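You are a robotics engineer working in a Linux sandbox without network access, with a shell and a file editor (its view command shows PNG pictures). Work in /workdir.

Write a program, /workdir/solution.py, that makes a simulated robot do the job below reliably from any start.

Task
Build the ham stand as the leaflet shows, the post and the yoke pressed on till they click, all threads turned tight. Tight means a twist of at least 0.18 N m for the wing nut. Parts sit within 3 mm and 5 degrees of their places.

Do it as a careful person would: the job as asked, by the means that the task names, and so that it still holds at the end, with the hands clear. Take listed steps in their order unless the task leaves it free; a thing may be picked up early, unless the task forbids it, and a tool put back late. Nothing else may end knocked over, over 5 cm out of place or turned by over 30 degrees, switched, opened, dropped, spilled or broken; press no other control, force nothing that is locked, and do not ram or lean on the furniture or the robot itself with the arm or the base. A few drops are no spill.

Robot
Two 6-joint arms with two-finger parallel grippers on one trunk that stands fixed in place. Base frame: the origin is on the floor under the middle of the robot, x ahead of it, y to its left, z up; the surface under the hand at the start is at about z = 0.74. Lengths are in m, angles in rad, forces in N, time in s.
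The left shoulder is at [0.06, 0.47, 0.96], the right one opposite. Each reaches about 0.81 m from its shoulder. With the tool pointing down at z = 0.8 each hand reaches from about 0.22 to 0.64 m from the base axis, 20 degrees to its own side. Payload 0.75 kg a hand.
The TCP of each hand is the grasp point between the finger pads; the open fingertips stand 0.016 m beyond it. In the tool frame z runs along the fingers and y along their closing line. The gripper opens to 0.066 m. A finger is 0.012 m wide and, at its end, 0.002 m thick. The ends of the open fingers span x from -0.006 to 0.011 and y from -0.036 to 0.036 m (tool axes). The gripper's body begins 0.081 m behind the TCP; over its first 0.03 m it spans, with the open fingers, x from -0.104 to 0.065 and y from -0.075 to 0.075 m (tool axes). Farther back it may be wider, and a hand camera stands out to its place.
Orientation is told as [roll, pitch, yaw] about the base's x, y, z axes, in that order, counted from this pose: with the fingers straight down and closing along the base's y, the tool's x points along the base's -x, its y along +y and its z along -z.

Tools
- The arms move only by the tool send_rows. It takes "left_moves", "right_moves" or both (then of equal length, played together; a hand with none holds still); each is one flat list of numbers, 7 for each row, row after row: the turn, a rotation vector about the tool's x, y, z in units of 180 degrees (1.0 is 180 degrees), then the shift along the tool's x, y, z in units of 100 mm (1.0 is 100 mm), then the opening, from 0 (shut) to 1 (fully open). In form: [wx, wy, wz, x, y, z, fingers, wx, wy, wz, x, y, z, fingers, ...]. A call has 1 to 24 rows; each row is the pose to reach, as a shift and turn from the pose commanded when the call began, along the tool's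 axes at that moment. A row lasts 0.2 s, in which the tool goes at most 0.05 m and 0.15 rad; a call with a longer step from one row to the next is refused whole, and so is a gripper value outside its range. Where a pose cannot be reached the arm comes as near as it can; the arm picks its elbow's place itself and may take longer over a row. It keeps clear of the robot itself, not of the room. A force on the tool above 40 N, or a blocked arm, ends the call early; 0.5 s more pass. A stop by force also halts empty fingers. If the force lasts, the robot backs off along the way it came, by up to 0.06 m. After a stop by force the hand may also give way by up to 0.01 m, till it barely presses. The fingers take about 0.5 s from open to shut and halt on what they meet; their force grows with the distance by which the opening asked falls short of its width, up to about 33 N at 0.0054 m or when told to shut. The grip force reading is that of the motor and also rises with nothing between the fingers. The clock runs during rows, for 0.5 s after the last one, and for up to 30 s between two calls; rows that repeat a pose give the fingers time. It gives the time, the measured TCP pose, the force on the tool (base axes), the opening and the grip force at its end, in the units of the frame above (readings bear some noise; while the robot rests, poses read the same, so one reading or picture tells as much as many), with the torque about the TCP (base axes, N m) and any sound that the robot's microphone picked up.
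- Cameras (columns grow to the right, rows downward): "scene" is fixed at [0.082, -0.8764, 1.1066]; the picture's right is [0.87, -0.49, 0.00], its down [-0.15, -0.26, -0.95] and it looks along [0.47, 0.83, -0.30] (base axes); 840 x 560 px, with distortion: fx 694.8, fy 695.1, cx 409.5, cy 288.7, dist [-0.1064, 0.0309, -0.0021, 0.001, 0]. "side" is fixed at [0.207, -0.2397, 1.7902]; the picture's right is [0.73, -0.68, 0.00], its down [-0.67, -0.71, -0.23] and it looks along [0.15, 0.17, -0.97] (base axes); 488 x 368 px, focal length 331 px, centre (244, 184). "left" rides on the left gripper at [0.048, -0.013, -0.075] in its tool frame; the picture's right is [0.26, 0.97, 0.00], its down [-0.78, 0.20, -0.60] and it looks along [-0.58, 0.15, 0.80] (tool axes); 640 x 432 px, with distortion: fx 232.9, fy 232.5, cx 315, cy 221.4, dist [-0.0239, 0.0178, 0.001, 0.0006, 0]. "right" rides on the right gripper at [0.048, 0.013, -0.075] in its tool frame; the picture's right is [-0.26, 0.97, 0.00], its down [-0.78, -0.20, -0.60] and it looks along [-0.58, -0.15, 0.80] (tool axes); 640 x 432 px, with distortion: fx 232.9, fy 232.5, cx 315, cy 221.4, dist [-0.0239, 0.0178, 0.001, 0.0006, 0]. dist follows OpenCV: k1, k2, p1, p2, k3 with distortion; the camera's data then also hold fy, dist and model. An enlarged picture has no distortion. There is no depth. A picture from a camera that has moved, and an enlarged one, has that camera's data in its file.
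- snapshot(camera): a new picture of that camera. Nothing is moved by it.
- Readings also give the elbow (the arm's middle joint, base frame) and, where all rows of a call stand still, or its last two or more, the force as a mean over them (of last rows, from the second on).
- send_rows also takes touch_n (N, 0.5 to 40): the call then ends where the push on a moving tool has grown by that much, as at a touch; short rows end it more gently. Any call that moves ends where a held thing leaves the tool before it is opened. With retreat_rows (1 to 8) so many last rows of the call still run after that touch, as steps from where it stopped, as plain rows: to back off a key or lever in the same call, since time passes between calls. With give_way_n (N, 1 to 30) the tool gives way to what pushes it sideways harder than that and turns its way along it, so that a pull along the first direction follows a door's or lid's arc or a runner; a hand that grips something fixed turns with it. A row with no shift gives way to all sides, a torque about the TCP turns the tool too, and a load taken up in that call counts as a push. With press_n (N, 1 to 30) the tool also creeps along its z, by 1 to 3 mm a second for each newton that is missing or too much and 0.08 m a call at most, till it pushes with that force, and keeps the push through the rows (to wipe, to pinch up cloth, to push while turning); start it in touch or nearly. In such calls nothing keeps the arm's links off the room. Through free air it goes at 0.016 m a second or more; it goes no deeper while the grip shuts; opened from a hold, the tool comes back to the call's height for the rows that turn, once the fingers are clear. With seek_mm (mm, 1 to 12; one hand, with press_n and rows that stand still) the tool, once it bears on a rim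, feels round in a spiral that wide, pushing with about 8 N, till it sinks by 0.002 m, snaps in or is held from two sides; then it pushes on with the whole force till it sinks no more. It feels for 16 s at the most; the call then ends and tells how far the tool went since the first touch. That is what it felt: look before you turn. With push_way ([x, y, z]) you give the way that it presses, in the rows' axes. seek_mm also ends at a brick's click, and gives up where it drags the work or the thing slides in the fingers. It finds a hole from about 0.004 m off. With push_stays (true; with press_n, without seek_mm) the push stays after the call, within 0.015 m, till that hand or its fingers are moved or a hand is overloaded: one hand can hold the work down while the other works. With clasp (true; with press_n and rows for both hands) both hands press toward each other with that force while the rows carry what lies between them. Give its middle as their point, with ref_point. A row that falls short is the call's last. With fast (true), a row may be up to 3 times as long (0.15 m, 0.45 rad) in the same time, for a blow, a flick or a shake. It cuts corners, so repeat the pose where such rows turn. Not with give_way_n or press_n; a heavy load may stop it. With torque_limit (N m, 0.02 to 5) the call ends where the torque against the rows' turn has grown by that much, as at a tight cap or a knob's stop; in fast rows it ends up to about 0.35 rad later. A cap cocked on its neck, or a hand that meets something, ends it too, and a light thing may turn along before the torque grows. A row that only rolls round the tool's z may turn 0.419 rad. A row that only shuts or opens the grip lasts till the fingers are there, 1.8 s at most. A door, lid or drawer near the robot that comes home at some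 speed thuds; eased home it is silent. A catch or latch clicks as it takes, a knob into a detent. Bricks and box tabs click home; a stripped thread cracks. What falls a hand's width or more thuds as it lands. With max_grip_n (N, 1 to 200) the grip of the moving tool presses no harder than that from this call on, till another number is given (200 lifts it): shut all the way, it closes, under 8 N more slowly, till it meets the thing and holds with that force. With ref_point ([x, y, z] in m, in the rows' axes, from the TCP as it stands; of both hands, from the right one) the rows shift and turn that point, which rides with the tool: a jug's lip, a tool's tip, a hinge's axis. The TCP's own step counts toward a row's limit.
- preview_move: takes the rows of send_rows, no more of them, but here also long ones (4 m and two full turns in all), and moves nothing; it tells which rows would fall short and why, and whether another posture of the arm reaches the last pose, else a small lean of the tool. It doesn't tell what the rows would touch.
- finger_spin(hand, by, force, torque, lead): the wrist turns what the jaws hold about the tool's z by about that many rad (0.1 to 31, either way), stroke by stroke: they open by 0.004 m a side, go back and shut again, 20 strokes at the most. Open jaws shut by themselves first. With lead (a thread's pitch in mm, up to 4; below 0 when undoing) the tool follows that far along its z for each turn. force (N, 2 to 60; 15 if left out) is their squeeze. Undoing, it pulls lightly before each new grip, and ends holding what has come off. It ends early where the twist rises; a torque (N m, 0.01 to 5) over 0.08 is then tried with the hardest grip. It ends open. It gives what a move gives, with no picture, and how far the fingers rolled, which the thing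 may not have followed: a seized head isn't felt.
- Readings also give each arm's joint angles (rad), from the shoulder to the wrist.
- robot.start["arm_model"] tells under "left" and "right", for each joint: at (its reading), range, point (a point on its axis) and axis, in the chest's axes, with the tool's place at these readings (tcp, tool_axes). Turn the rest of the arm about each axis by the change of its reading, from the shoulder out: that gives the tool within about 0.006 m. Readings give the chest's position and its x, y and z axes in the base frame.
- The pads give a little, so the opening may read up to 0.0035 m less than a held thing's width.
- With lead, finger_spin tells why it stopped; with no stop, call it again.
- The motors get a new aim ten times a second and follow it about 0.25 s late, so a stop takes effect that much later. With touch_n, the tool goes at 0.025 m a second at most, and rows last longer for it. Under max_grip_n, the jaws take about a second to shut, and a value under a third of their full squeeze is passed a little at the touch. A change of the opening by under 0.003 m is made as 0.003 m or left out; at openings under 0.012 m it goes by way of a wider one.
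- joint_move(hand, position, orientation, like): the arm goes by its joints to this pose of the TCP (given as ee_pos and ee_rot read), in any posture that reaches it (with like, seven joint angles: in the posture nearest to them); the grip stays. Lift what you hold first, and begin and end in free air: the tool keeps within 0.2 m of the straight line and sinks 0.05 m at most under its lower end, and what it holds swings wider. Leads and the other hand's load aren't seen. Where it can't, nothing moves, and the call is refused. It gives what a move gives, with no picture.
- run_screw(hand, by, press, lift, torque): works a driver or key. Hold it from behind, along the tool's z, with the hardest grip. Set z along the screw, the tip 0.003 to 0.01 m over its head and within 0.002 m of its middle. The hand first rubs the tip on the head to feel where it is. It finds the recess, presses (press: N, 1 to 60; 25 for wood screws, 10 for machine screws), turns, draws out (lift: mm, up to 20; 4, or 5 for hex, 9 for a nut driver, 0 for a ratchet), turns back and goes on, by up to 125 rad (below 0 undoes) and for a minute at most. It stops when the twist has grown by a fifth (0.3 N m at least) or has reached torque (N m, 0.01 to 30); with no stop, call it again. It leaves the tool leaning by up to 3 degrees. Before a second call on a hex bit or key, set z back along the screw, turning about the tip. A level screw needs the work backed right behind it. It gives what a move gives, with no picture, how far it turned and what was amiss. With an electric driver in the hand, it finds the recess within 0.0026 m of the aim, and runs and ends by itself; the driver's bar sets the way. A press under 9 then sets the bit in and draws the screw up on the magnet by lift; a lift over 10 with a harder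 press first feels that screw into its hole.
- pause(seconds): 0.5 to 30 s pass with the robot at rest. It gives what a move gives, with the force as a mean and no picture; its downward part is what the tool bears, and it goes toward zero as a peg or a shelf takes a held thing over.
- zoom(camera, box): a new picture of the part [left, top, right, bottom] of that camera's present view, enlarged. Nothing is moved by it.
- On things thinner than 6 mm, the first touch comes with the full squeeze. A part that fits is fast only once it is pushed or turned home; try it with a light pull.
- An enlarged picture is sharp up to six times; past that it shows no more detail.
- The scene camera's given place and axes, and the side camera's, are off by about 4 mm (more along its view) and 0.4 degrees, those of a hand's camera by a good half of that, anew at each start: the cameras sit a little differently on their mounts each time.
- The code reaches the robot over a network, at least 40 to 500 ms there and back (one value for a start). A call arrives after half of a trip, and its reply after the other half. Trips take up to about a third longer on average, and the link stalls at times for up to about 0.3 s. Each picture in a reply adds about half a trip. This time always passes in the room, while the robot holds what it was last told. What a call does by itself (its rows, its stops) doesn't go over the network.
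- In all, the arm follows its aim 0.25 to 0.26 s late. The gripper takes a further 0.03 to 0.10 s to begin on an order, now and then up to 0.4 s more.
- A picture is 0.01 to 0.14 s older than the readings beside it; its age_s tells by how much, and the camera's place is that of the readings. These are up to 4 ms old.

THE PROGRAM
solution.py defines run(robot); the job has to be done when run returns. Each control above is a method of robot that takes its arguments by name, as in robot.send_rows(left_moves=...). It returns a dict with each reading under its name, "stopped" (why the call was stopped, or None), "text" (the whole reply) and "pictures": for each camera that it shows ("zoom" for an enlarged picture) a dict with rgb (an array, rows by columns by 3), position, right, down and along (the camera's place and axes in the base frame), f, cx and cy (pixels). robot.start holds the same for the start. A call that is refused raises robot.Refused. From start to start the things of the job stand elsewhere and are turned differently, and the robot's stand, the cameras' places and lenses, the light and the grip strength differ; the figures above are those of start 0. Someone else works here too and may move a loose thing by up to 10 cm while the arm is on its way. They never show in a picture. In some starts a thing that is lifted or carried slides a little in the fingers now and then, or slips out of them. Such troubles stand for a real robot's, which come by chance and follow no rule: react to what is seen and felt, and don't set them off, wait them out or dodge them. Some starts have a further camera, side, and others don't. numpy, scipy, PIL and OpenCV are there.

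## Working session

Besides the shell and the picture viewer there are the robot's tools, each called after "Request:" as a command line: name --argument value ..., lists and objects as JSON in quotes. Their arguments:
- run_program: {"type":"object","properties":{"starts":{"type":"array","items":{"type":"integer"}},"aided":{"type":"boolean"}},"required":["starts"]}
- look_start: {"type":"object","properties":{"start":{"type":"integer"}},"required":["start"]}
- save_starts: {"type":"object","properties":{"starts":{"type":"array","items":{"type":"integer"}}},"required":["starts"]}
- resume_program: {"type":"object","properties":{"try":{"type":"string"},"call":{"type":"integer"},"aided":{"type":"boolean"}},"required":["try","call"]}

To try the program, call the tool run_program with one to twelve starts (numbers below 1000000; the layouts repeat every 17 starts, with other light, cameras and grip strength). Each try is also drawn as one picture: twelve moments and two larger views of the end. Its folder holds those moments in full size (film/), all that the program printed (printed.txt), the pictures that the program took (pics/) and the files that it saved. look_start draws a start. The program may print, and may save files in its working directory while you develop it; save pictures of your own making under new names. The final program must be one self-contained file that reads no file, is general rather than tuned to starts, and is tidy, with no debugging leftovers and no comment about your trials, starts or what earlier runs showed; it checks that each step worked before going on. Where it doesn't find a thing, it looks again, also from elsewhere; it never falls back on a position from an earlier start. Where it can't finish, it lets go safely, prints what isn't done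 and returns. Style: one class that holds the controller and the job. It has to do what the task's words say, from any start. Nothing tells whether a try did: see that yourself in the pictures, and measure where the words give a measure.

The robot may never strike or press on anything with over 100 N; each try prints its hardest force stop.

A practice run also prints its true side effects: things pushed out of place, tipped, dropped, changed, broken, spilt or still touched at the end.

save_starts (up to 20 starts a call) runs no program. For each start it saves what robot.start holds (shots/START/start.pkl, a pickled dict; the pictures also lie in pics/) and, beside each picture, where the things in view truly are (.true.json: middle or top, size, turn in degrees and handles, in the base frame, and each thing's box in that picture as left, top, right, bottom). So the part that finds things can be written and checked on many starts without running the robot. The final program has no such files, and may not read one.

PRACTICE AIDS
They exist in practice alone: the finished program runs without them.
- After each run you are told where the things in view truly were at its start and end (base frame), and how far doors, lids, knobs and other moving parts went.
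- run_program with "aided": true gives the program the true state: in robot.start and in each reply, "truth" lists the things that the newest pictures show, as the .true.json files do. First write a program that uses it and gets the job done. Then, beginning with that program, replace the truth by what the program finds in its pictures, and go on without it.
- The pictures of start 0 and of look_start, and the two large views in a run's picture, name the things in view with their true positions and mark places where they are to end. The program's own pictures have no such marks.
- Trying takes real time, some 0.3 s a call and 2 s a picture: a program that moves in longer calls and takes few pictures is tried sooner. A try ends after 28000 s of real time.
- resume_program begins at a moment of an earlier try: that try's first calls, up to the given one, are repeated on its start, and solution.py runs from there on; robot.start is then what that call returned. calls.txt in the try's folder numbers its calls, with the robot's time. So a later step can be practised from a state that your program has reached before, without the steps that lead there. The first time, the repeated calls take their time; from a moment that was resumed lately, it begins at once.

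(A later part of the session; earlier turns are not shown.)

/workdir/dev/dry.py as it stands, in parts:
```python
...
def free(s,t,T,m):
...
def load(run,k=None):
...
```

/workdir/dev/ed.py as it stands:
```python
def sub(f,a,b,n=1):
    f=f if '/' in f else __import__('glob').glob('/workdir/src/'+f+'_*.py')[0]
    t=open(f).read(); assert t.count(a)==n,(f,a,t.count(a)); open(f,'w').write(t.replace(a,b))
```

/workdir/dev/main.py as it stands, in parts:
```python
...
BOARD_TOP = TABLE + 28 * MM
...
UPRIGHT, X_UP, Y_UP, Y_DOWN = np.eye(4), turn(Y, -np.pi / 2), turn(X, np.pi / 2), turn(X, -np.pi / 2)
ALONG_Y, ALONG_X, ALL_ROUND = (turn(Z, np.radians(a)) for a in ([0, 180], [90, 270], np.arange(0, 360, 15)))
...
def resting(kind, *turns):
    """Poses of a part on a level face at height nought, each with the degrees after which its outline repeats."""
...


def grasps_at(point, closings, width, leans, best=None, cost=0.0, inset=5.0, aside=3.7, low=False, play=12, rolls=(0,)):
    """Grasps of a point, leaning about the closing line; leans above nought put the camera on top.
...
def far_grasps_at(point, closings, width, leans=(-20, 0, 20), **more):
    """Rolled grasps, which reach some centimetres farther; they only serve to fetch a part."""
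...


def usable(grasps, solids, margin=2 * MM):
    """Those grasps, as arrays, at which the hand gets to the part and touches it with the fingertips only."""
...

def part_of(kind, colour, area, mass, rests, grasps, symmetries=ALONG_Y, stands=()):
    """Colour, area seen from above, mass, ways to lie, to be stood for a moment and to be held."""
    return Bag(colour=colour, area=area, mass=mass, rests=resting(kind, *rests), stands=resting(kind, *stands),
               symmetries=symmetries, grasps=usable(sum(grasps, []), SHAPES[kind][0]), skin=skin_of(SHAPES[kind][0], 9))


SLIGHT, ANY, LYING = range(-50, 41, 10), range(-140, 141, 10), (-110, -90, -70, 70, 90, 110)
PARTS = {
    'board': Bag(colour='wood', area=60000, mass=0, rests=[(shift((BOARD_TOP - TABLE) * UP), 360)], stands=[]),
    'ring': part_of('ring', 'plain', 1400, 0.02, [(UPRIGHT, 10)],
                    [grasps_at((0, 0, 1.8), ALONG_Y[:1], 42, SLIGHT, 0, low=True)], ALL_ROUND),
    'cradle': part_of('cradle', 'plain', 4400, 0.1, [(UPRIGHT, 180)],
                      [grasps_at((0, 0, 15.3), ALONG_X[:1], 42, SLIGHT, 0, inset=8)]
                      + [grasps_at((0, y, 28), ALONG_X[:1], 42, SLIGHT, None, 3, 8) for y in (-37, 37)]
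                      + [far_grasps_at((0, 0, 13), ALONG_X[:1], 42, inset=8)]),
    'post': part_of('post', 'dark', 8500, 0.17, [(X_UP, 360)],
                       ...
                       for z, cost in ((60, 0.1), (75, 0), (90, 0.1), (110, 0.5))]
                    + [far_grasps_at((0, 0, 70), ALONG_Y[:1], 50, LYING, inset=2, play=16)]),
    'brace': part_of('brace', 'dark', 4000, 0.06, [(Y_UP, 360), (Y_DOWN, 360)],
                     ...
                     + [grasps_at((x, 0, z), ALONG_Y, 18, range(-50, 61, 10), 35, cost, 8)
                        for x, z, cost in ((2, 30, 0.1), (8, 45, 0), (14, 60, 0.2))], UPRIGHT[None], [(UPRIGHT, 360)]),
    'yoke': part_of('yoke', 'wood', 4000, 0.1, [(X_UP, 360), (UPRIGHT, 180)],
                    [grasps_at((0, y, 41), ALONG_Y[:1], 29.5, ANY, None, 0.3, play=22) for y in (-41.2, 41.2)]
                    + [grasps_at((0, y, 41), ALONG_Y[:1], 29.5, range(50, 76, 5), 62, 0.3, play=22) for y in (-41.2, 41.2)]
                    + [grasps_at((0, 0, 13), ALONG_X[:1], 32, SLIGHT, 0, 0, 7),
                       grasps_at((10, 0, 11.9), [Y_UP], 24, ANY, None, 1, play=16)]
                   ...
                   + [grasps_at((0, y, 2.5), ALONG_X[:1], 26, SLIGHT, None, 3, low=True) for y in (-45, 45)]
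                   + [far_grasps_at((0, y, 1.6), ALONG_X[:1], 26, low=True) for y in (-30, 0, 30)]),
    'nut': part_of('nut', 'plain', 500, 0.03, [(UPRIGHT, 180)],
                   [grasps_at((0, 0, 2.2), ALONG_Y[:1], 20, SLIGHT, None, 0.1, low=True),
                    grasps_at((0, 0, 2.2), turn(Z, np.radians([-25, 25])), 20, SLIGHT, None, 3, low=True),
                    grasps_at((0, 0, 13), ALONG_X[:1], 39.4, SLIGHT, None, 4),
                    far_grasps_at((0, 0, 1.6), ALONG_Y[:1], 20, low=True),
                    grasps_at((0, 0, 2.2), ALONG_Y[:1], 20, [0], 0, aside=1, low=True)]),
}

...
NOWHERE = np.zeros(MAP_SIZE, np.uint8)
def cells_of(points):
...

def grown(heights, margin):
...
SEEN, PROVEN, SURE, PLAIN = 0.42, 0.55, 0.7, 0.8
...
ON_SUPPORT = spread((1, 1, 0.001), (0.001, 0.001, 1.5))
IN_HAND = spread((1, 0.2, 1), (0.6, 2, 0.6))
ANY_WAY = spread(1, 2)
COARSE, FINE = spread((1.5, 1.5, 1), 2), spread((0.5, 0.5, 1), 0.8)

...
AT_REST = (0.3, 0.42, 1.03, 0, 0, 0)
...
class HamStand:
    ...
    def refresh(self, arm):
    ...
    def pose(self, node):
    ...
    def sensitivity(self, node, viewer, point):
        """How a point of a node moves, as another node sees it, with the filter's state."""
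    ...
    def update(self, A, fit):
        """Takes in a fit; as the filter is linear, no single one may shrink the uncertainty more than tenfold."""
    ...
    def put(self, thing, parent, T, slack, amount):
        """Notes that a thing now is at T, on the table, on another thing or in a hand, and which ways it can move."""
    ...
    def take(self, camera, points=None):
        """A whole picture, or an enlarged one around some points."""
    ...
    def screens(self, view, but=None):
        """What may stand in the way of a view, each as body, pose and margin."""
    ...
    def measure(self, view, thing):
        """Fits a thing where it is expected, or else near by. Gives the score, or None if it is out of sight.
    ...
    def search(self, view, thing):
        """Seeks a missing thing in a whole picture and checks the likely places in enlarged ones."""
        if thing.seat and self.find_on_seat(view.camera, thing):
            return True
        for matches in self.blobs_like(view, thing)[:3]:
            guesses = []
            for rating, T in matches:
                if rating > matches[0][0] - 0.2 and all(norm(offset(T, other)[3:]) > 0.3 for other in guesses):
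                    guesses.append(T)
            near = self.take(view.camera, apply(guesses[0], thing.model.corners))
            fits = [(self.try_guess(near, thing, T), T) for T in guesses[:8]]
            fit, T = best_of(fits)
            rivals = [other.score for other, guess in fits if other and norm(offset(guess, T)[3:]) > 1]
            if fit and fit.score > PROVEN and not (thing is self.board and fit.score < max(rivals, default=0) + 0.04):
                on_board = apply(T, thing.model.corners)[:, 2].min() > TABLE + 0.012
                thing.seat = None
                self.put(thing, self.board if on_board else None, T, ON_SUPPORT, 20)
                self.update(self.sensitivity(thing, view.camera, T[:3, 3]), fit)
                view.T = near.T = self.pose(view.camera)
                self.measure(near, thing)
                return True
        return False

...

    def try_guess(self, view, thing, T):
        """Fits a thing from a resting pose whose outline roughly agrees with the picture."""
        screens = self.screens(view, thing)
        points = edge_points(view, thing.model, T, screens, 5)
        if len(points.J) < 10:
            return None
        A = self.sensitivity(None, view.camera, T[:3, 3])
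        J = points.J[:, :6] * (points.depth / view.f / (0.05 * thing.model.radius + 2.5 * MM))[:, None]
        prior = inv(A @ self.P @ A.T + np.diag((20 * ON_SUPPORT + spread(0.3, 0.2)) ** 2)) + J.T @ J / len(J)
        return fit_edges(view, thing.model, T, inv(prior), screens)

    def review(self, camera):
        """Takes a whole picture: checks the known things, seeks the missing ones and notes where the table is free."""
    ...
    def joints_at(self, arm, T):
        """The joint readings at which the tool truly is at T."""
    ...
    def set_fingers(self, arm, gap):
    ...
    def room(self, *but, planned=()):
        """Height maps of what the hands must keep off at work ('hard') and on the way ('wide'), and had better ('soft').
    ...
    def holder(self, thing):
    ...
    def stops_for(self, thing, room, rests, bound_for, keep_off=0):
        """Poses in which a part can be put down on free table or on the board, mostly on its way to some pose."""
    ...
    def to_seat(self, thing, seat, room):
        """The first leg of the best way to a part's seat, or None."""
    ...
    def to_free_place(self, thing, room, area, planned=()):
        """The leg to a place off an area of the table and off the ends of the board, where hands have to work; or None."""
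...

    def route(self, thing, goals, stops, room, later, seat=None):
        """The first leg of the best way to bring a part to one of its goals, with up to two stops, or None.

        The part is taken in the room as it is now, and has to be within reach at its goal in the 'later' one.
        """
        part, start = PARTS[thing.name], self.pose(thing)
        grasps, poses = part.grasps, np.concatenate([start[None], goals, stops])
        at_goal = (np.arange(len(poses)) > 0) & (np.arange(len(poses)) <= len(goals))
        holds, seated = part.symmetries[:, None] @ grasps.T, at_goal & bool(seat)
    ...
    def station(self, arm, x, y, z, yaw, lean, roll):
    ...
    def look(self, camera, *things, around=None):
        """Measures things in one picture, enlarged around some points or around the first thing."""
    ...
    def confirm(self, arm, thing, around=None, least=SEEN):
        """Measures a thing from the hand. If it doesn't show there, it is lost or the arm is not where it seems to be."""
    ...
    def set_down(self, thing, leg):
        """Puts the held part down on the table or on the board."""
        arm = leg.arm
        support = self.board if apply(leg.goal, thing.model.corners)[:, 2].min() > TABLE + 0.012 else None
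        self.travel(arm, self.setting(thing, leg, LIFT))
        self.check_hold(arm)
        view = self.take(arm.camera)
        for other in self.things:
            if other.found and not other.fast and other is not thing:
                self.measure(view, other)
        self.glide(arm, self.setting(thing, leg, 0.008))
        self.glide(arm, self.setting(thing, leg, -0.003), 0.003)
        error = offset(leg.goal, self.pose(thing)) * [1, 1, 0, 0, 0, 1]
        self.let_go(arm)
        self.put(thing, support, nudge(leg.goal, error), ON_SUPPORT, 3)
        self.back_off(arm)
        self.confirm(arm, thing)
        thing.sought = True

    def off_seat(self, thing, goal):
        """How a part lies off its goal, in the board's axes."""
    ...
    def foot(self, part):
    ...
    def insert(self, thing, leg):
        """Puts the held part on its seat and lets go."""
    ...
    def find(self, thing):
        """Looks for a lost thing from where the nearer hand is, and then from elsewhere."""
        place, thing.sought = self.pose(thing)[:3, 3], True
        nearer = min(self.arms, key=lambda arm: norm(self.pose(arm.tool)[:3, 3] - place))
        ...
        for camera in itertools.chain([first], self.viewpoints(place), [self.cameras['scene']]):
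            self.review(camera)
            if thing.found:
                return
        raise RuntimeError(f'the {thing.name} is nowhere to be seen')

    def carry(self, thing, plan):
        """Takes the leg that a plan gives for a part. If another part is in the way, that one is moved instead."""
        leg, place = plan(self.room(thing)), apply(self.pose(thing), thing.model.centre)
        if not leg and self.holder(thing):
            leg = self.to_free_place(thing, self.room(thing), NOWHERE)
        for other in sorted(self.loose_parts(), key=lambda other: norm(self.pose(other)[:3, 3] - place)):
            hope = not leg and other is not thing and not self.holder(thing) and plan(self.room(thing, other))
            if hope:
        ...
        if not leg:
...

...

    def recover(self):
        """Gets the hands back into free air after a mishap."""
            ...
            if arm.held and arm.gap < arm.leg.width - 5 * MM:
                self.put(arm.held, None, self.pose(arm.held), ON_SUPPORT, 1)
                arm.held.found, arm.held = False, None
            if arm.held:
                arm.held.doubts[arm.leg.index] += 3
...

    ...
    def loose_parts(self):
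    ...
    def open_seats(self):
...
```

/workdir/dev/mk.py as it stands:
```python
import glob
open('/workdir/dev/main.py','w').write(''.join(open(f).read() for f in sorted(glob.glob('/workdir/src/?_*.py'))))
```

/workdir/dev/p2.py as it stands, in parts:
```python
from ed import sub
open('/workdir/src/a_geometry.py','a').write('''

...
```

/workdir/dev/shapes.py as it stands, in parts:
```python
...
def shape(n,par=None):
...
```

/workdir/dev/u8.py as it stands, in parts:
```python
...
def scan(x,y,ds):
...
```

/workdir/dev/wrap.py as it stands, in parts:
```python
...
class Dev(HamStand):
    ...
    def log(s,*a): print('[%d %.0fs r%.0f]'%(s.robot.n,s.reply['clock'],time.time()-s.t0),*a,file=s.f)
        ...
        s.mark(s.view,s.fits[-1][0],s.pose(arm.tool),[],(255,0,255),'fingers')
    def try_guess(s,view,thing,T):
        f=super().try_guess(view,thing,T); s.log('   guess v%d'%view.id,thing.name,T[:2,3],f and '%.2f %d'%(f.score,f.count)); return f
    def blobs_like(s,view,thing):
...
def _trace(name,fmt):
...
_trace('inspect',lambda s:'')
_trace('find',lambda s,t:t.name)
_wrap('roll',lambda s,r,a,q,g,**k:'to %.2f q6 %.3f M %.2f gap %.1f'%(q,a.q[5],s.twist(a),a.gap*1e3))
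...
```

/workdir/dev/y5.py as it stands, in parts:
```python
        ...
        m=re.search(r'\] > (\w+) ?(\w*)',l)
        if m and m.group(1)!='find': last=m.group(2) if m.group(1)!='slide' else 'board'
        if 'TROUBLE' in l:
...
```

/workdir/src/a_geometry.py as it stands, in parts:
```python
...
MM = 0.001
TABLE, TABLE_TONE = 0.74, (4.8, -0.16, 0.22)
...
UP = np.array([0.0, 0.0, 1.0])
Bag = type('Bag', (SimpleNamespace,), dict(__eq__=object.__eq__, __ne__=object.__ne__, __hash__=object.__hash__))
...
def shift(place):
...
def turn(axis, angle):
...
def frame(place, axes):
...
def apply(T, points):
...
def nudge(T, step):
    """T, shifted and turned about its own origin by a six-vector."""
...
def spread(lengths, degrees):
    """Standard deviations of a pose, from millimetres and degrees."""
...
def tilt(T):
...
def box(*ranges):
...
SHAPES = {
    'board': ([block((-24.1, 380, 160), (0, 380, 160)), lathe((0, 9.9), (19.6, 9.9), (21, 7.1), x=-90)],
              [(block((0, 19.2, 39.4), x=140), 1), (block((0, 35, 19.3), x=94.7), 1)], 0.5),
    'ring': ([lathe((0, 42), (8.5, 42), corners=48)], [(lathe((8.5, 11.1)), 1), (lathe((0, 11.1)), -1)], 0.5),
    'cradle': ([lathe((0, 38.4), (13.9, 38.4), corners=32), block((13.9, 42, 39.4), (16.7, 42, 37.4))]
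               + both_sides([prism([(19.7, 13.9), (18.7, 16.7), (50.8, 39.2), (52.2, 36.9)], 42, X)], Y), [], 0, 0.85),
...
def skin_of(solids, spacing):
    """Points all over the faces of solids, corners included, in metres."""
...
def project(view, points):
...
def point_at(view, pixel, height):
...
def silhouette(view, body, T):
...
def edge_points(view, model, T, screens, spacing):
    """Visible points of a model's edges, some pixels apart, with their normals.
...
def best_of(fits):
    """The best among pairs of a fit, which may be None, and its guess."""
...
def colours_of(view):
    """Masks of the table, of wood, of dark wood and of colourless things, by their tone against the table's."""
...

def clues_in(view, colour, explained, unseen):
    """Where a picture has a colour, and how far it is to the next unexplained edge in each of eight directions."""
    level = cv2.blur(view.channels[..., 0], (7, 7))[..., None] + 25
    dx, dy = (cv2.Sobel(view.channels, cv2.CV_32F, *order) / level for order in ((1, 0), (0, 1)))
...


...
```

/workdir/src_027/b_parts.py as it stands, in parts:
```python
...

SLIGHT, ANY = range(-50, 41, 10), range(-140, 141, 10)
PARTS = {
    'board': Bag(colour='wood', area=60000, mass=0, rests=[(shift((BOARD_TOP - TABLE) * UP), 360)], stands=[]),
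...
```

View /workdir/pics/a.png

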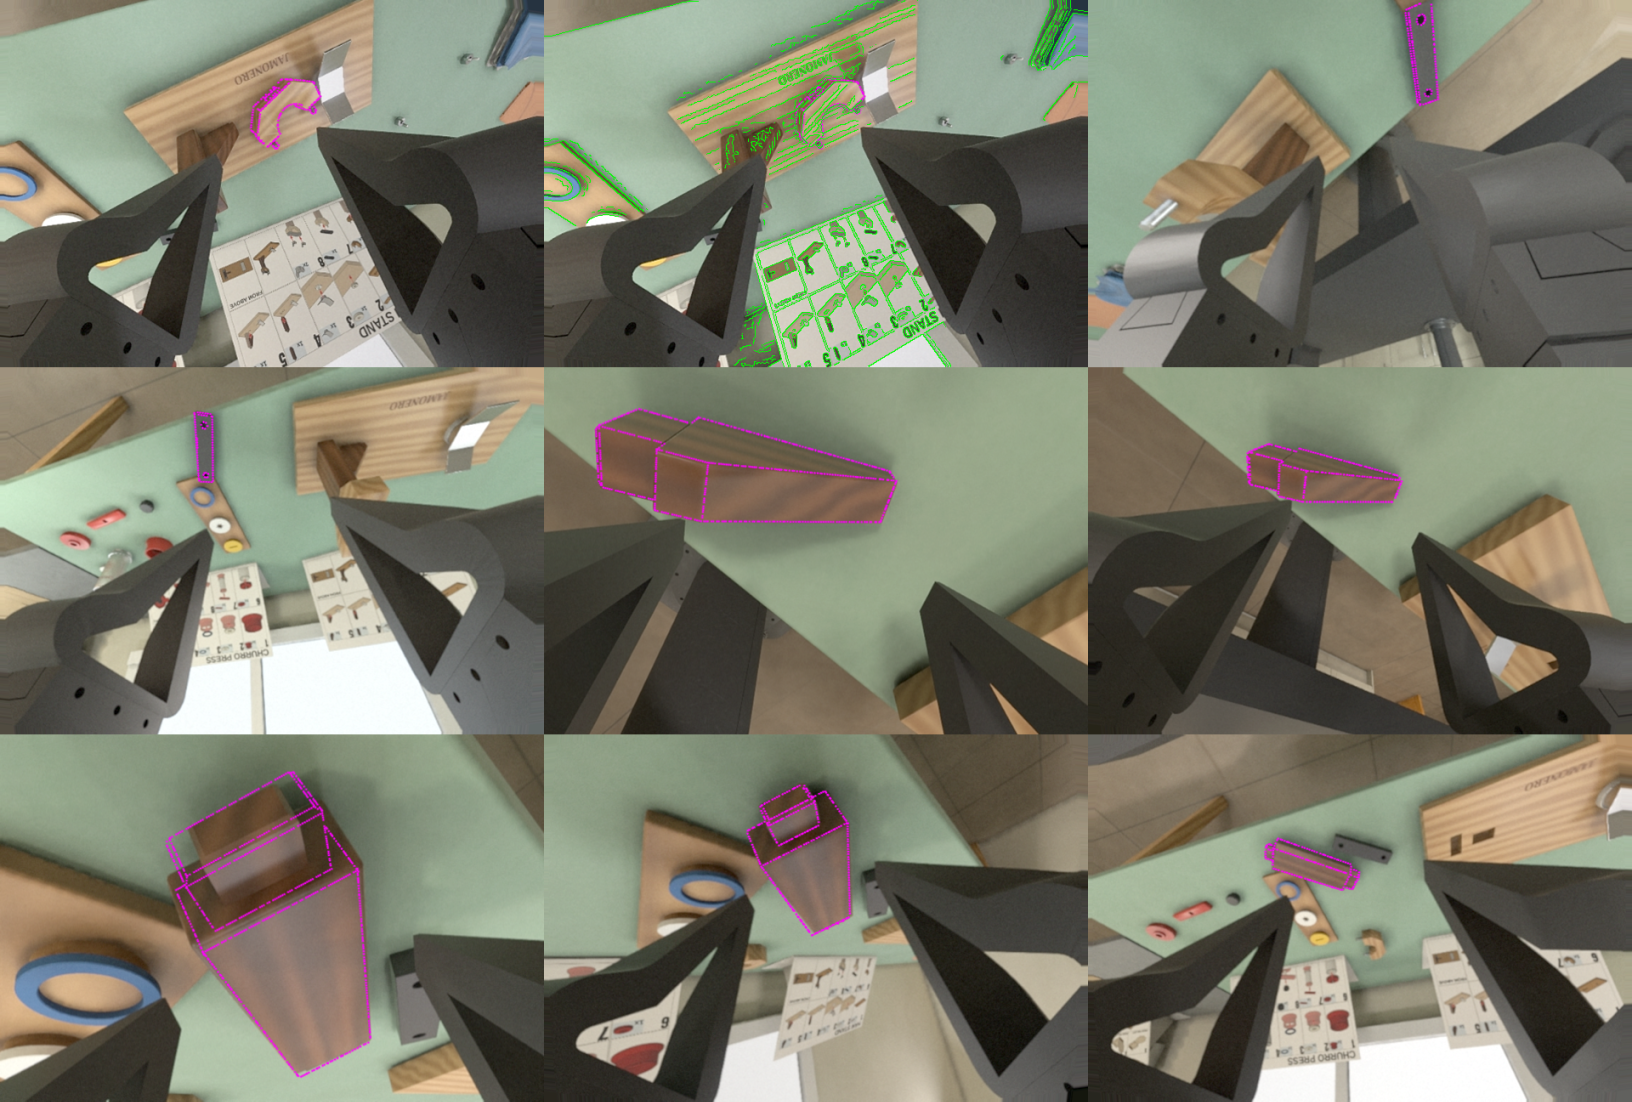

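```bash
cd /workdir; cat > dev/p3.py <<'E'
from ed import sub
import re
f='/workdir/src/a_geometry.py'; t=open(f).read(); t=t[:t.index('\n\ndef clues_in')]; open(f,'w').write(t)
open('/workdir/src/b_parts.py','a').write('''

# ---------------------------------------------------------------- the search for a part that has fallen

def clues_in(view, colour, screens):
    """Where a picture has a colour, and how far it is to the next unexplained edge in each of eight directions."""
    explained, unseen = np.zeros((2, *view.size[::-1]), np.uint8)
    for body, T, margin in screens:
        if margin > 0:
            unseen |= silhouette(view, body, T)
        else:
            pixels = edge_points(view, body, T, [screen for screen in screens if screen[1] is not T], 1).pixels
            explained[tuple(np.rint(pixels).astype(int).T[::-1])] = 1
    silent, colour = cv2.dilate(explained | unseen, np.ones((5, 5))) > 0, colours_of(view)[colour]
    level = cv2.blur(view.channels[..., 0], (7, 7))[..., None] + 25
    dx, dy = (cv2.Sobel(view.channels, cv2.CV_32F, *order) / level for order in ((1, 0), (0, 1)))
    edges = (cv2.Canny(np.int16(250 * dx), np.int16(250 * dy), 45, 80, L2gradient=True) > 0) & ~silent
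    angle = np.arctan2(2 * (dx * dy).sum(2), (dx ** 2 - dy ** 2).sum(2)) / 2
    distance = np.array([cv2.distanceTransform(np.uint8(~edges | (abs(np.cos(angle - k * np.pi / 8)) > 0.35)),
                                               cv2.DIST_L2, 3) for k in range(8)])
    distance[:, silent] = np.nan
    near = cv2.dilate(np.uint8(colour & (distance.min(0) < 4)), np.ones((15, 15)))
    return Bag(view=view, distance=distance, colour=np.where(unseen, 0.7, colour), near=near)


def look_up(image, pixels, *layer):
    """An image's values at some pixels; not a number outside of it."""
    index = np.rint(pixels).astype(int)
    inside = index.clip(0, np.array(image.shape[:-3:-1]) - 1)
    return np.where((index == inside).all(-1), image[(*layer, inside[..., 1], inside[..., 0])], np.nan)


def ratings(clues, model, poses, tolerance):
    """How much of a model's edges meets the picture's at many poses, times the share of its body that has its colour."""
    k = np.random.default_rng(0).permutation(len(model.points))[:250]
    inner = np.concatenate([0.5 * (V + V.mean(0))[::len(V) // 8 + 1] for V in model.solids])
    pixels, ahead, inner = (project(clues.view, apply(poses, points))[0]
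                            for points in (model.points[k], model.points[k] + model.steps[k], inner))
    eyes, steps = apply(inv(poses), clues.view.T[None, :3, 3])[:, 0], ahead - pixels
    front_a, front_b = (eyes @ n[k].T > (model.points[k] * n[k]).sum(1) for n in (model.a, model.b))
    weight = norm(steps, axis=2) * np.where(front_a != front_b, 1, 0.5 * (front_a & model.crease[k]))
    direction = np.rint(np.arctan2(steps[..., 1], steps[..., 0]) * 8 / np.pi).astype(int) % 8
    reward = np.nan_to_num(np.exp(-0.5 * (look_up(clues.distance, pixels, direction) / tolerance) ** 2) - 0.3)
    return (weight * reward).sum(1).clip(0) * np.nan_to_num(look_up(clues.colour, inner), nan=0.5).mean(1)


def jiggled(poses, centre, deviations, random):
    """Poses, shifted and turned at random about a point of their own."""
    steps = random.normal(size=(len(poses), 6)) * deviations * random.random((len(poses), 1))
    middles = apply(poses, centre[None])[:, 0]
    return frame(middles + steps[:, :3], Rotation.from_rotvec(steps[:, 3:]).as_matrix()) @ shift(-middles) @ poses


def strewn(clues, thing, heights, place, reach, random):
    """Random poses near a place and near some clue, level or leaning, on top of a map of heights or at its foot."""
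    part, count = PARTS[thing.name], 400000
    spots = place + random.normal(size=(count, 3)) * reach * 0.1 ** random.random((count, 1))
    caps = random.choice([BOARD_TOP + 0.003, np.inf], count)
    spots[:, Z] = np.minimum(heights[cells_of(spots)], caps) + 0.01
    k = np.flatnonzero(look_up(clues.near, project(clues.view, spots)[0]) > 0)[:40000]
    rests = random.choice([T[:3, :3] for T, _ in part.rests + part.stands + part.falls], len(k))
    poses = turn(Z, random.uniform(0, 2 * np.pi, len(k))) @ frame(-rests @ thing.model.centre, rests)
    poses = jiggled(poses, thing.model.centre, spread(0, (30, 30, 0)) * (random.random((len(k), 1)) < 0.5), random)
    poses = shift(spots[k]) @ poses
    points = apply(poses, part.skin[::len(part.skin) // 50 + 1])
    poses[:, Z, 3] += (np.minimum(heights[cells_of(points)], caps[k, None]) - points[..., Z]).max(1)
    return poses


def likely_poses(clues, thing, heights, place, reach):
    """Improves the best of many random poses by trial and error, fewer in each round. Gives the last few, best first."""
    model, random = thing.model, np.random.default_rng()
    poses = strewn(clues, thing, heights, place, reach, random)
    if len(poses) < 256:
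        return []
    pixel = np.median(project(clues.view, poses[:, :3, 3])[1]) / clues.view.f
    tolerance = max(0.09 * model.radius, 2.5 * pixel)
    marks = np.concatenate([ratings(clues, model, some, tolerance / pixel) for some in np.array_split(poses, 20)])
    for count in (256, 128, 64, 32, 24, 16, 12, 12):
        poses = poses[np.argsort(-marks)[:count]]
        deviations = 2 * tolerance * np.r_[1, 1, 1, np.array([2, 2, 1]) / model.radius]
        trials = jiggled(np.tile(poses, (3000 // count, 1, 1)), model.centre, deviations, random)
        trials[:count], tolerance = poses, max(0.8 * tolerance, 1.5 * pixel)
        marks = ratings(clues, model, trials, tolerance / pixel).reshape(-1, count)
        poses, marks = trials.reshape(-1, count, 4, 4)[marks.argmax(0), np.arange(count)], marks.max(0)
    return list(poses[np.argsort(-marks)])


def lean_off(kind, T, rests):
    """The smallest turn that lays a part at some pose in one of some rests."""
    ups = (np.array([rest[Z, :3] for rest, _ in rests]) @ PARTS[kind].symmetries[:, :3, :3]).reshape(-1, 3) @ T[:3, :3].T
    up = ups[ups[:, Z].argmax()]
    return np.cross(up, UP) / np.sinc(np.arccos(up[Z].clip(-0.99, 1)) / np.pi)
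''')
sub('b','''def part_of(kind, colour, area, mass, rests, grasps, symmetries=ALONG_Y, stands=()):
    """Colour, area seen from above, mass, ways to lie, to be stood for a moment and to be held."""
    return Bag(colour=colour, area=area, mass=mass, rests=resting(kind, *rests), stands=resting(kind, *stands),
               symmetries=symmetries, grasps=usable(sum(grasps, []), SHAPES[kind][0]), skin=skin_of(SHAPES[kind][0], 9))
''','''def part_of(kind, colour, area, mass, rests, grasps, symmetries=ALONG_Y, stands=(), falls=(), tips=()):
    """Colour, area seen from above, mass, ways to lie and to be held.

    It can be stood for a moment in its 'stands', may land in its 'falls' and tips into a rest from its 'tips'.
    """
    stands, falls, tips = ([(R, 360) for R in turns] for turns in (stands, falls, tips))
    return Bag(colour=colour, area=area, mass=mass, rests=resting(kind, *rests), stands=resting(kind, *stands),
               falls=resting(kind, *falls), tips=resting(kind, *tips), symmetries=symmetries,
               grasps=usable(sum(grasps, []), SHAPES[kind][0]), skin=skin_of(SHAPES[kind][0], 9))


def turns(axis, *degrees):
    return list(turn(axis, np.radians(degrees)))
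''')
sub('b','''                      + [far_grasps_at((0, 0, 13), ALONG_X[:1], 42, inset=8)]),''','''                      + [far_grasps_at((0, 0, 13), ALONG_X[:1], 42, inset=8),
                         grasps_at((0, 0, 15.3), ALONG_X[:1], 42, OVERTURNED, None, 4),
                         grasps_at((10, 0, 8.3), [Y_UP], 16.7, (70, 90, 110), None, 4)],
                      falls=[X_UP, *turns(X, 180)], tips=turns(X, 85) + turns(Y, -50)),''')
sub('b','''                    + [far_grasps_at((0, 0, 70), ALONG_Y[:1], 50, LYING, inset=2, play=16)]),''','''                    + [far_grasps_at((0, 0, 70), ALONG_Y[:1], 50, LYING, inset=2, play=16),
                       grasps_at((0, 12, 70), ALONG_X[:1], 28, range(50, 131, 20), None, 4),
                       grasps_at((0, -12, 70), ALONG_X[:1], 28, range(-130, -49, 20), None, 4)],
                    falls=[Y_UP, UPRIGHT], tips=[R @ Y_UP for R in turns(Y, -38, 38)]),''')
sub('b','''                        for x, z, cost in ((2, 30, 0.1), (8, 45, 0), (14, 60, 0.2))], UPRIGHT[None], [(UPRIGHT, 360)]),''','''                        for x, z, cost in ((2, 30, 0.1), (8, 45, 0), (14, 60, 0.2))]
                     + [grasps_at((x, 0, z), ALONG_Y, 18, leans, None, 4)
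                        for x, z, leans in ((12, 14, OVERTURNED), (-6, 16, LYING))],
                     UPRIGHT[None], [UPRIGHT], turns(Y, 90, -123),
                     [R @ S for R in turns(X, -35, 35) for S in turns(Y, 90, -123)]),''')
sub('b','''                   + [far_grasps_at((0, y, 1.6), ALONG_X[:1], 26, low=True) for y in (-30, 0, 30)]),''','''                   + [far_grasps_at((0, y, 1.6), ALONG_X[:1], 26, low=True) for y in (-30, 0, 30)]
                   + [grasps_at((6, y, 7), [Y_UP, Y_DOWN], 14, range(50, 131, 20), None, 4) for y in (-20, 20)],
                   falls=[X_UP], tips=turns(Y, -54, -126)),''')
sub('b','''                    grasps_at((0, 0, 13), ALONG_X[:1], 39.4, SLIGHT, None, 4),
''','''                    grasps_at((0, 0, 13), ALONG_X[:1], 39.4, SLIGHT, None, 4),
                    grasps_at((0, 0, 15), ALONG_X[:1], 39.4, [*range(50, 141, 10), *range(-140, -49, 10)], None, 5, 2,
                              rolls=(-20, 0, 20)),
''')
sub('b','''aside=1, low=True)]),''','''aside=1, low=True)],
                   falls=turns(X, 90, 126, 180), tips=turns(X, 30)),''')
sub('b',"SLIGHT, ANY, LYING = range(-50, 41, 10), range(-140, 141, 10), (-110, -90, -70, 70, 90, 110)","SLIGHT, ANY = range(-50, 41, 10), range(-140, 141, 10)\nLYING, OVERTURNED = (-110, -90, -70, 70, 90, 110), (-150, -135, -120, -100, 100, 120, 135, 150)")
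sub('c','''    def try_guess(self, view, thing, T):
        """Fits a thing from a resting pose whose outline roughly agrees with the picture."""''','''    def scan(self, camera, thing, place):
        """Seeks a part that may have fallen near a place and lie in any way, also leaning or on other things."""
        heights, centre = -grown(-self.room(thing).heights, 4 * MM), thing.model.centre

        def guesses(view, place, reach):
            clues = clues_in(view, PARTS[thing.name].colour, self.screens(view, thing))
            return likely_poses(clues, thing, heights, place, reach)

        spots = []
        for T in guesses(self.take(camera), place, 0.2):
            if len(spots) < 2 and all(norm(apply(T, centre) - spot) > 0.03 for spot in spots):
                spots.append(apply(T, centre))
                view = self.take(camera, spots[-1] + box(*[(-1, 1)] * 3) * 0.8 * thing.model.radius)
                fit, T = best_of((self.try_guess(view, thing, T, LEANING), T) for T in guesses(view, spots[-1], 0.03)[:6] + [T])
                if fit and fit.score > SURE and fit.count > 50:
                    level = self.levelled(view, thing, fit.T, heights)
                    flat = self.try_guess(view, thing, level)
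                    self.adopt(view, thing, *((flat, level, ON_SUPPORT) if flat and flat.score > fit.score - 0.06 else (fit, T, LEANING)))
                    return

    @staticmethod
    def levelled(view, thing, T, heights):
        """The pose that looks most like a given one among those in which a part lies level on something."""
        part, centre = PARTS[thing.name], thing.model.centre
        middle, R = apply(T, centre), nudge(T, np.r_[0, 0, 0, lean_off(thing.name, T, part.rests + part.stands + part.falls)])[:3, :3]
        height = -((thing.model.corners - centre) @ R[Z]).min()
        level = min(TABLE, BOARD_TOP, heights[cells_of(middle)], key=lambda level: abs(middle[Z] - height - level))
        return frame(point_at(view, project(view, middle)[0], level + height) - R @ centre, R)

    def adopt(self, view, thing, fit, guess, slack):
        """Notes that a missing thing has been found by a fit from some guess."""
        on_board = apply(fit.T, thing.model.corners)[:, 2].min() > TABLE + 0.012
        thing.seat = None
        self.put(thing, self.board if on_board else None, guess, slack, 20)
        self.update(self.sensitivity(thing, view.camera, guess[:3, 3]), fit)
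        view.T = self.pose(view.camera)
        self.measure(view, thing)

    def try_guess(self, view, thing, T, slack=ON_SUPPORT):
        """Fits a thing from a pose whose outline roughly agrees with the picture."""''')
sub('c',"np.diag((20 * ON_SUPPORT + spread(0.3, 0.2)) ** 2)","np.diag((20 * slack + spread(0.3, 0.2)) ** 2)")
sub('c','''                on_board = apply(T, thing.model.corners)[:, 2].min() > TABLE + 0.012
                thing.seat = None
                self.put(thing, self.board if on_board else None, T, ON_SUPPORT, 20)
                self.update(self.sensitivity(thing, view.camera, T[:3, 3]), fit)
                view.T = near.T = self.pose(view.camera)
                self.measure(near, thing)
                return True
''','''                self.adopt(near, thing, fit, T, ON_SUPPORT)
                view.T = near.T
                return True
''')
sub('c',"ANY_WAY = spread(1, 2)\n","ANY_WAY, LEANING = spread(1, 2), spread(0.6, 0.8)\n")
sub('e','''    def route(self, thing, goals''','''    def to_tip_over(self, thing, room):
        """The first leg of the way to a pose from which a part tips into one of its usual rests, or None."""
        part = PARTS[thing.name]
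        goals, stops = (self.stops_for(thing, room, rests, self.pose(thing)) for rests in (part.tips, part.falls))
        return self.route(thing, goals, stops, room, room)

    def lies_oddly(self, thing):
        part = PARTS[thing.name]
        return norm(lean_off(thing.name, self.pose(thing), part.rests + part.stands)) > np.radians(20)

    def route(self, thing, goals''')
sub('f','''        self.confirm(arm, thing)
        thing.sought = True
''','''        thing.found, thing.sought = not self.lies_oddly(thing), True
        if thing.found:
            self.confirm(arm, thing)
''')
sub('g','''            self.review(camera)
            if thing.found:
                return
''','''            self.review(camera)
            if camera.arm and thing is not self.board and not (thing.found and (self.look(camera, thing)[0] or 0) > SURE):
                self.scan(camera, thing, place)
            if thing.found:
                return
''')
sub('g',"place, thing.sought = self.pose(thing)[:3, 3], True","place, thing.sought = apply(self.pose(thing), thing.model.centre), True")
sub('g','''        if not leg and self.holder(thing):
            leg = self.to_free_place(thing, self.room(thing), NOWHERE)
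''','''        if not leg and (self.holder(thing) or self.lies_oddly(thing)):
            leg = self.to_free_place(thing, self.room(thing), NOWHERE) or self.to_tip_over(thing, self.room(thing))
''')
sub('g','''    def recover(self):''','''    def note_loss(self, arm):
        """Notes that a part has slipped out; if that was over its seat, it is first sought there."""
        thing, seat, arm.held = arm.held, arm.leg.seat, None
        self.put(thing, self.board, self.pose(thing), ON_SUPPORT, 1)
        if seat and norm(self.off_seat(thing, seat.T)[:2]) < 0.008:
            thing.seat = seat
            self.centre(thing, (seat.depth - 0.0018) * (seat.fastening == 'thread'))
        thing.found = False

    def recover(self):''')
sub('g','''                self.put(arm.held, None, self.pose(arm.held), ON_SUPPORT, 1)
                arm.held.found, arm.held = False, None
''','''                self.note_loss(arm)
''')
sub('/workdir/dev/wrap.py',"""    def try_guess(s,view,thing,T):
        f=super().try_guess(view,thing,T); s.log('   guess v%d'%view.id,thing.name,T[:2,3],f and '%.2f %d'%(f.score,f.count)); return f""","""    def try_guess(s,view,thing,T,*a):
        f=super().try_guess(view,thing,T,*a); s.log('   guess v%d'%view.id,thing.name,T[:3,3],'lean' if a else '',T[2,:3],f and '%.2f %d'%(f.score,f.count)); return f
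    def adopt(s,view,thing,fit,guess,slack):
        super().adopt(view,thing,fit,guess,slack); T=s.pose(thing); s.log('  adopt v%d'%view.id,thing.name,'%.2f'%fit.score,'LEAN' if slack is LEANING else '',(apply(T,thing.model.centre)*1e3).round(),'up',T[2,:3])""")
sub('/workdir/dev/wrap.py',"_trace('find',","_trace('scan',lambda s,c,t,p:t.name+' '+c.name)\n_wrap('to_tip_over',lambda s,r,t,room:bool(r))\n_trace('find',")
sub('/workdir/dev/y5.py',"m.group(1)!='find'","m.group(1) not in('find','scan')")
E
cd dev && python3 p3.py && python3 mk.py && python3 - <<'E'
import time; t=time.time()
from main import *
print(time.time()-t)
for k,p in PARTS.items():
    if k!='board': print(k,len(p.grasps.T),(p.grasps.cost>=4).sum())
E
```

```text
0.9434425830841064
ring 10 0
cradle 47 11
post 95 10
brace 193 28
yoke 66 0
bar 88 20
nut 107 70
```

```bash
cd /workdir/dev; python3 - <<'E'
from ed import sub
sub('b',"""    return np.cross(up, UP) / np.sinc(np.arccos(up[Z].clip(-0.99, 1)) / np.pi)""","""    axis = np.cross(up + (1e-12, 0, 0), UP)
    return axis / norm(axis) * np.arctan2(norm(axis), up[Z])""")
E
python3 mk.py; cat > z2.py <<'E'
from dry import *
import re
def state_before(run,name):
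    L=open(glob.glob(f'/workdir/runs/{run}*')[0]+'/log.txt').read()
    ks=[int(k) for k in re.findall(r'\[(\d+) \S+ \S+\] > pick %s'%name,L)]
    return load(run,ks[-1])
rng=np.random.default_rng(int(sys.argv[1]))
for name in sys.argv[2:]:
    for k,(rest,_) in enumerate(PARTS[name].falls):
        out=[]; t0=time.time()
        for n in range(10):
            s=state_before(['039_start178','039_start179','039_start180','039_start181','039_start182'][n%5],name); t=[t for t in s.loose_parts() if t.name==name][0]
            for a in s.arms: a.leg=a.held=None; a.q=s.joints_at(a,s.station(a,*AT_REST)); s.refresh(a)
            for x in s.things: x.doubts=np.zeros((2,1000))
            for _ in range(300):
                T=shift([rng.uniform(.3,.6),rng.uniform(-.35,.35),TABLE])@turn(Z,rng.uniform(0,7))@rest
                if free(s,t,T,.01): break
            t.parent=None; t.T=T; seat=next(x for x in s.open_seats() if x.kind==name); room=s.room(t)
            a=s.to_seat(t,seat,room); b=None if a else s.to_tip_over(t,room)
            out.append('S' if a else 'T%.0f'%np.degrees(tilt(b.goal@b.hold)) if b else '-(%.2f,%.2f)'%tuple(T[:2,3]))
        print(name,rest[2,:3],' '.join(out),'%.0fs'%(time.time()-t0),flush=True)
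E
(python3 z2.py 0 cradle post bar > /tmp/o1 2>&1 &  python3 z2.py 0 brace nut > /tmp/o2 2>&1; wait); cat /tmp/o1 /tmp/o2 | tail -30
```

```text
import 1.089080810546875 {'ring': 10, 'cradle': 47, 'post': 95, 'brace': 193, 'yoke': 66, 'bar': 88, 'nut': 107} [240, 59]
cradle [1. 0. 0.] T40 T40 T44 -(0.52,0.02) T44 T44 -(0.58,-0.03) -(0.54,0.04) -(0.59,-0.09) T40 16s
cradle [ 0.  0. -1.] T65 -(0.56,0.01) T50 T50 -(0.56,-0.02) T65 -(0.52,0.25) -(0.55,-0.05) T50 T50 16s
post [0. 1. 0.] -(0.57,0.06) T42 -(0.54,0.04) T38 T38 T38 T38 T38 -(0.57,0.09) T42 26s
post [0. 0. 1.] S S S S S S S S S S 18s
bar [1. 0. 0.] T36 T36 T36 T36 T36 T41 T36 T36 T36 T36 26s
import 1.0779204368591309 {'ring': 10, 'cradle': 47, 'post': 95, 'brace': 193, 'yoke': 66, 'bar': 88, 'nut': 107} [240, 59]
brace [-1.  0.  0.] S T40 -(0.59,0.13) T40 S S T36 S -(0.58,-0.03) T35 21s
brace [ 0.84  0.   -0.54] -(0.55,-0.01) T35 T43 T43 T35 -(0.56,0.01) T41 T35 T35 T37 20s
nut [0. 1. 0.] T53 S T40 -(0.59,0.06) T36 T50 T50 -(0.54,-0.01) S T40 20s
nut [ 0.    0.81 -0.59] -(0.55,-0.08) T10 T20 T30 -(0.55,-0.05) -(0.59,0.00) T10 T20 -(0.58,0.13) -(0.57,0.06) 25s
nut [ 0.  0. -1.] T40 T14 -(0.53,-0.04) -(0.36,0.25) T50 -(0.58,-0.21) T14 -(0.54,0.04) T40 -(0.57,-0.11) 25s
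```

```bash
cd /workdir; python3 dev/y5.py 02 03 | grep -o "^[0-9_]*\|[0-9]*:SLIP([^)]*)" | tr '\n' ' ' | sed -E 's/([0-9]{3}_[0-9]+ )+([0-9]{3}_[0-9]+ )/\n\2/g' | cut -c1-150
```

```text
028_122 105:SLIP(board slide) 
028_126 90:SLIP(brace set_down>travel) 135:SLIP(board slide) 
030_139 125:SLIP(board slide) 
030_146 391:SLIP(bar insert>engage>travel) 
037_153 259:SLIP(brace set_down>travel) 
037_156 118:SLIP(board slide) 326:SLIP(yoke insert>engage>travel) 
039_173 114:SLIP(board slide) 039_174 210:SLIP(brace pick>lift) 
039_177 112:SLIP(board slide) 
039_180 243:SLIP(post pick>lift) 
039_182 
```

```bash
cd /workdir; grep -c "" src/*.py; grep -n "def scan\|def lean_off\|def to_tip_over\|def note_loss\|def finger_ends" src/*.py; cat > dev/exp2.py <<'E'
"""practice only: lets parts go in mid-air to exercise the recovery"""
import wrap,sys,traceback
from wrap import *
class Exp(Dev):
    todo=None
    def follow(s,*paths,**k):
        arm,path=paths[0]; callers=[x.name for x in traceback.extract_stack()]
        if s.todo is None:
            rng=np.random.default_rng(int(abs(s.robot.start['left_ee_pos'][0])*1e6)+SEED); s.rng=rng
            s.todo=list(rng.choice(KINDS,COUNT,replace=False)); print('drops',*s.todo)
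        t=arm.held
        if len(paths)==1 and t and t.name in s.todo and 'travel' in callers and s.rng.random()<.75:
            s.todo.remove(t.name)
            fine=np.concatenate([np.linspace(a,b,int(abs(b-a).max()/.03)+2) for a,b in zip(np.r_[[arm.q],path[:-1]],path)])
            n=int(len(fine)*s.rng.uniform(.05,1))+1
            Dev.follow(s,(arm,fine[:n][::-1][::3][::-1]))
            c=apply(s.pose(t),t.model.centre); s.log('DROP',t.name,c.round(3),s.pose(t)[2,:3]); print('drop',t.name,c.round(2))
            s.set_fingers(arm,arm.leg.width+5*MM); s.set_fingers(arm,0)
            raise RuntimeError('a move was stopped: left the tool')
        return Dev.follow(s,*paths,**k)
SEED=0; COUNT=4; KINDS=['ring','cradle','post','brace','yoke','bar','nut']
def go(robot,*a): wrap.go(robot,*a,cls=Exp)
E
cat > solution.py <<'E'
import sys; sys.path.insert(0,'/workdir/dev')
import exp2
def run(robot): exp2.go(robot)
E
cd dev; python3 mk.py; python3 -c "import exp2"; python3 -m pyflakes main.py 2>&1 | head
```

```text
src/a_geometry.py:497
src/b_parts.py:312
src/c_state.py:347
src/d_motion.py:154
src/e_plan.py:277
src/f_handle.py:335
src/g_job.py:197
src/a_geometry.py:283:def finger_ends(gap):
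src/b_parts.py:307:def lean_off(kind, T, rests):
src/c_state.py:280:    def scan(self, camera, thing, place):
src/e_plan.py:91:    def to_tip_over(self, thing, room):
src/g_job.py:113:    def note_loss(self, arm):
python3.13: No module named pyflakes
```

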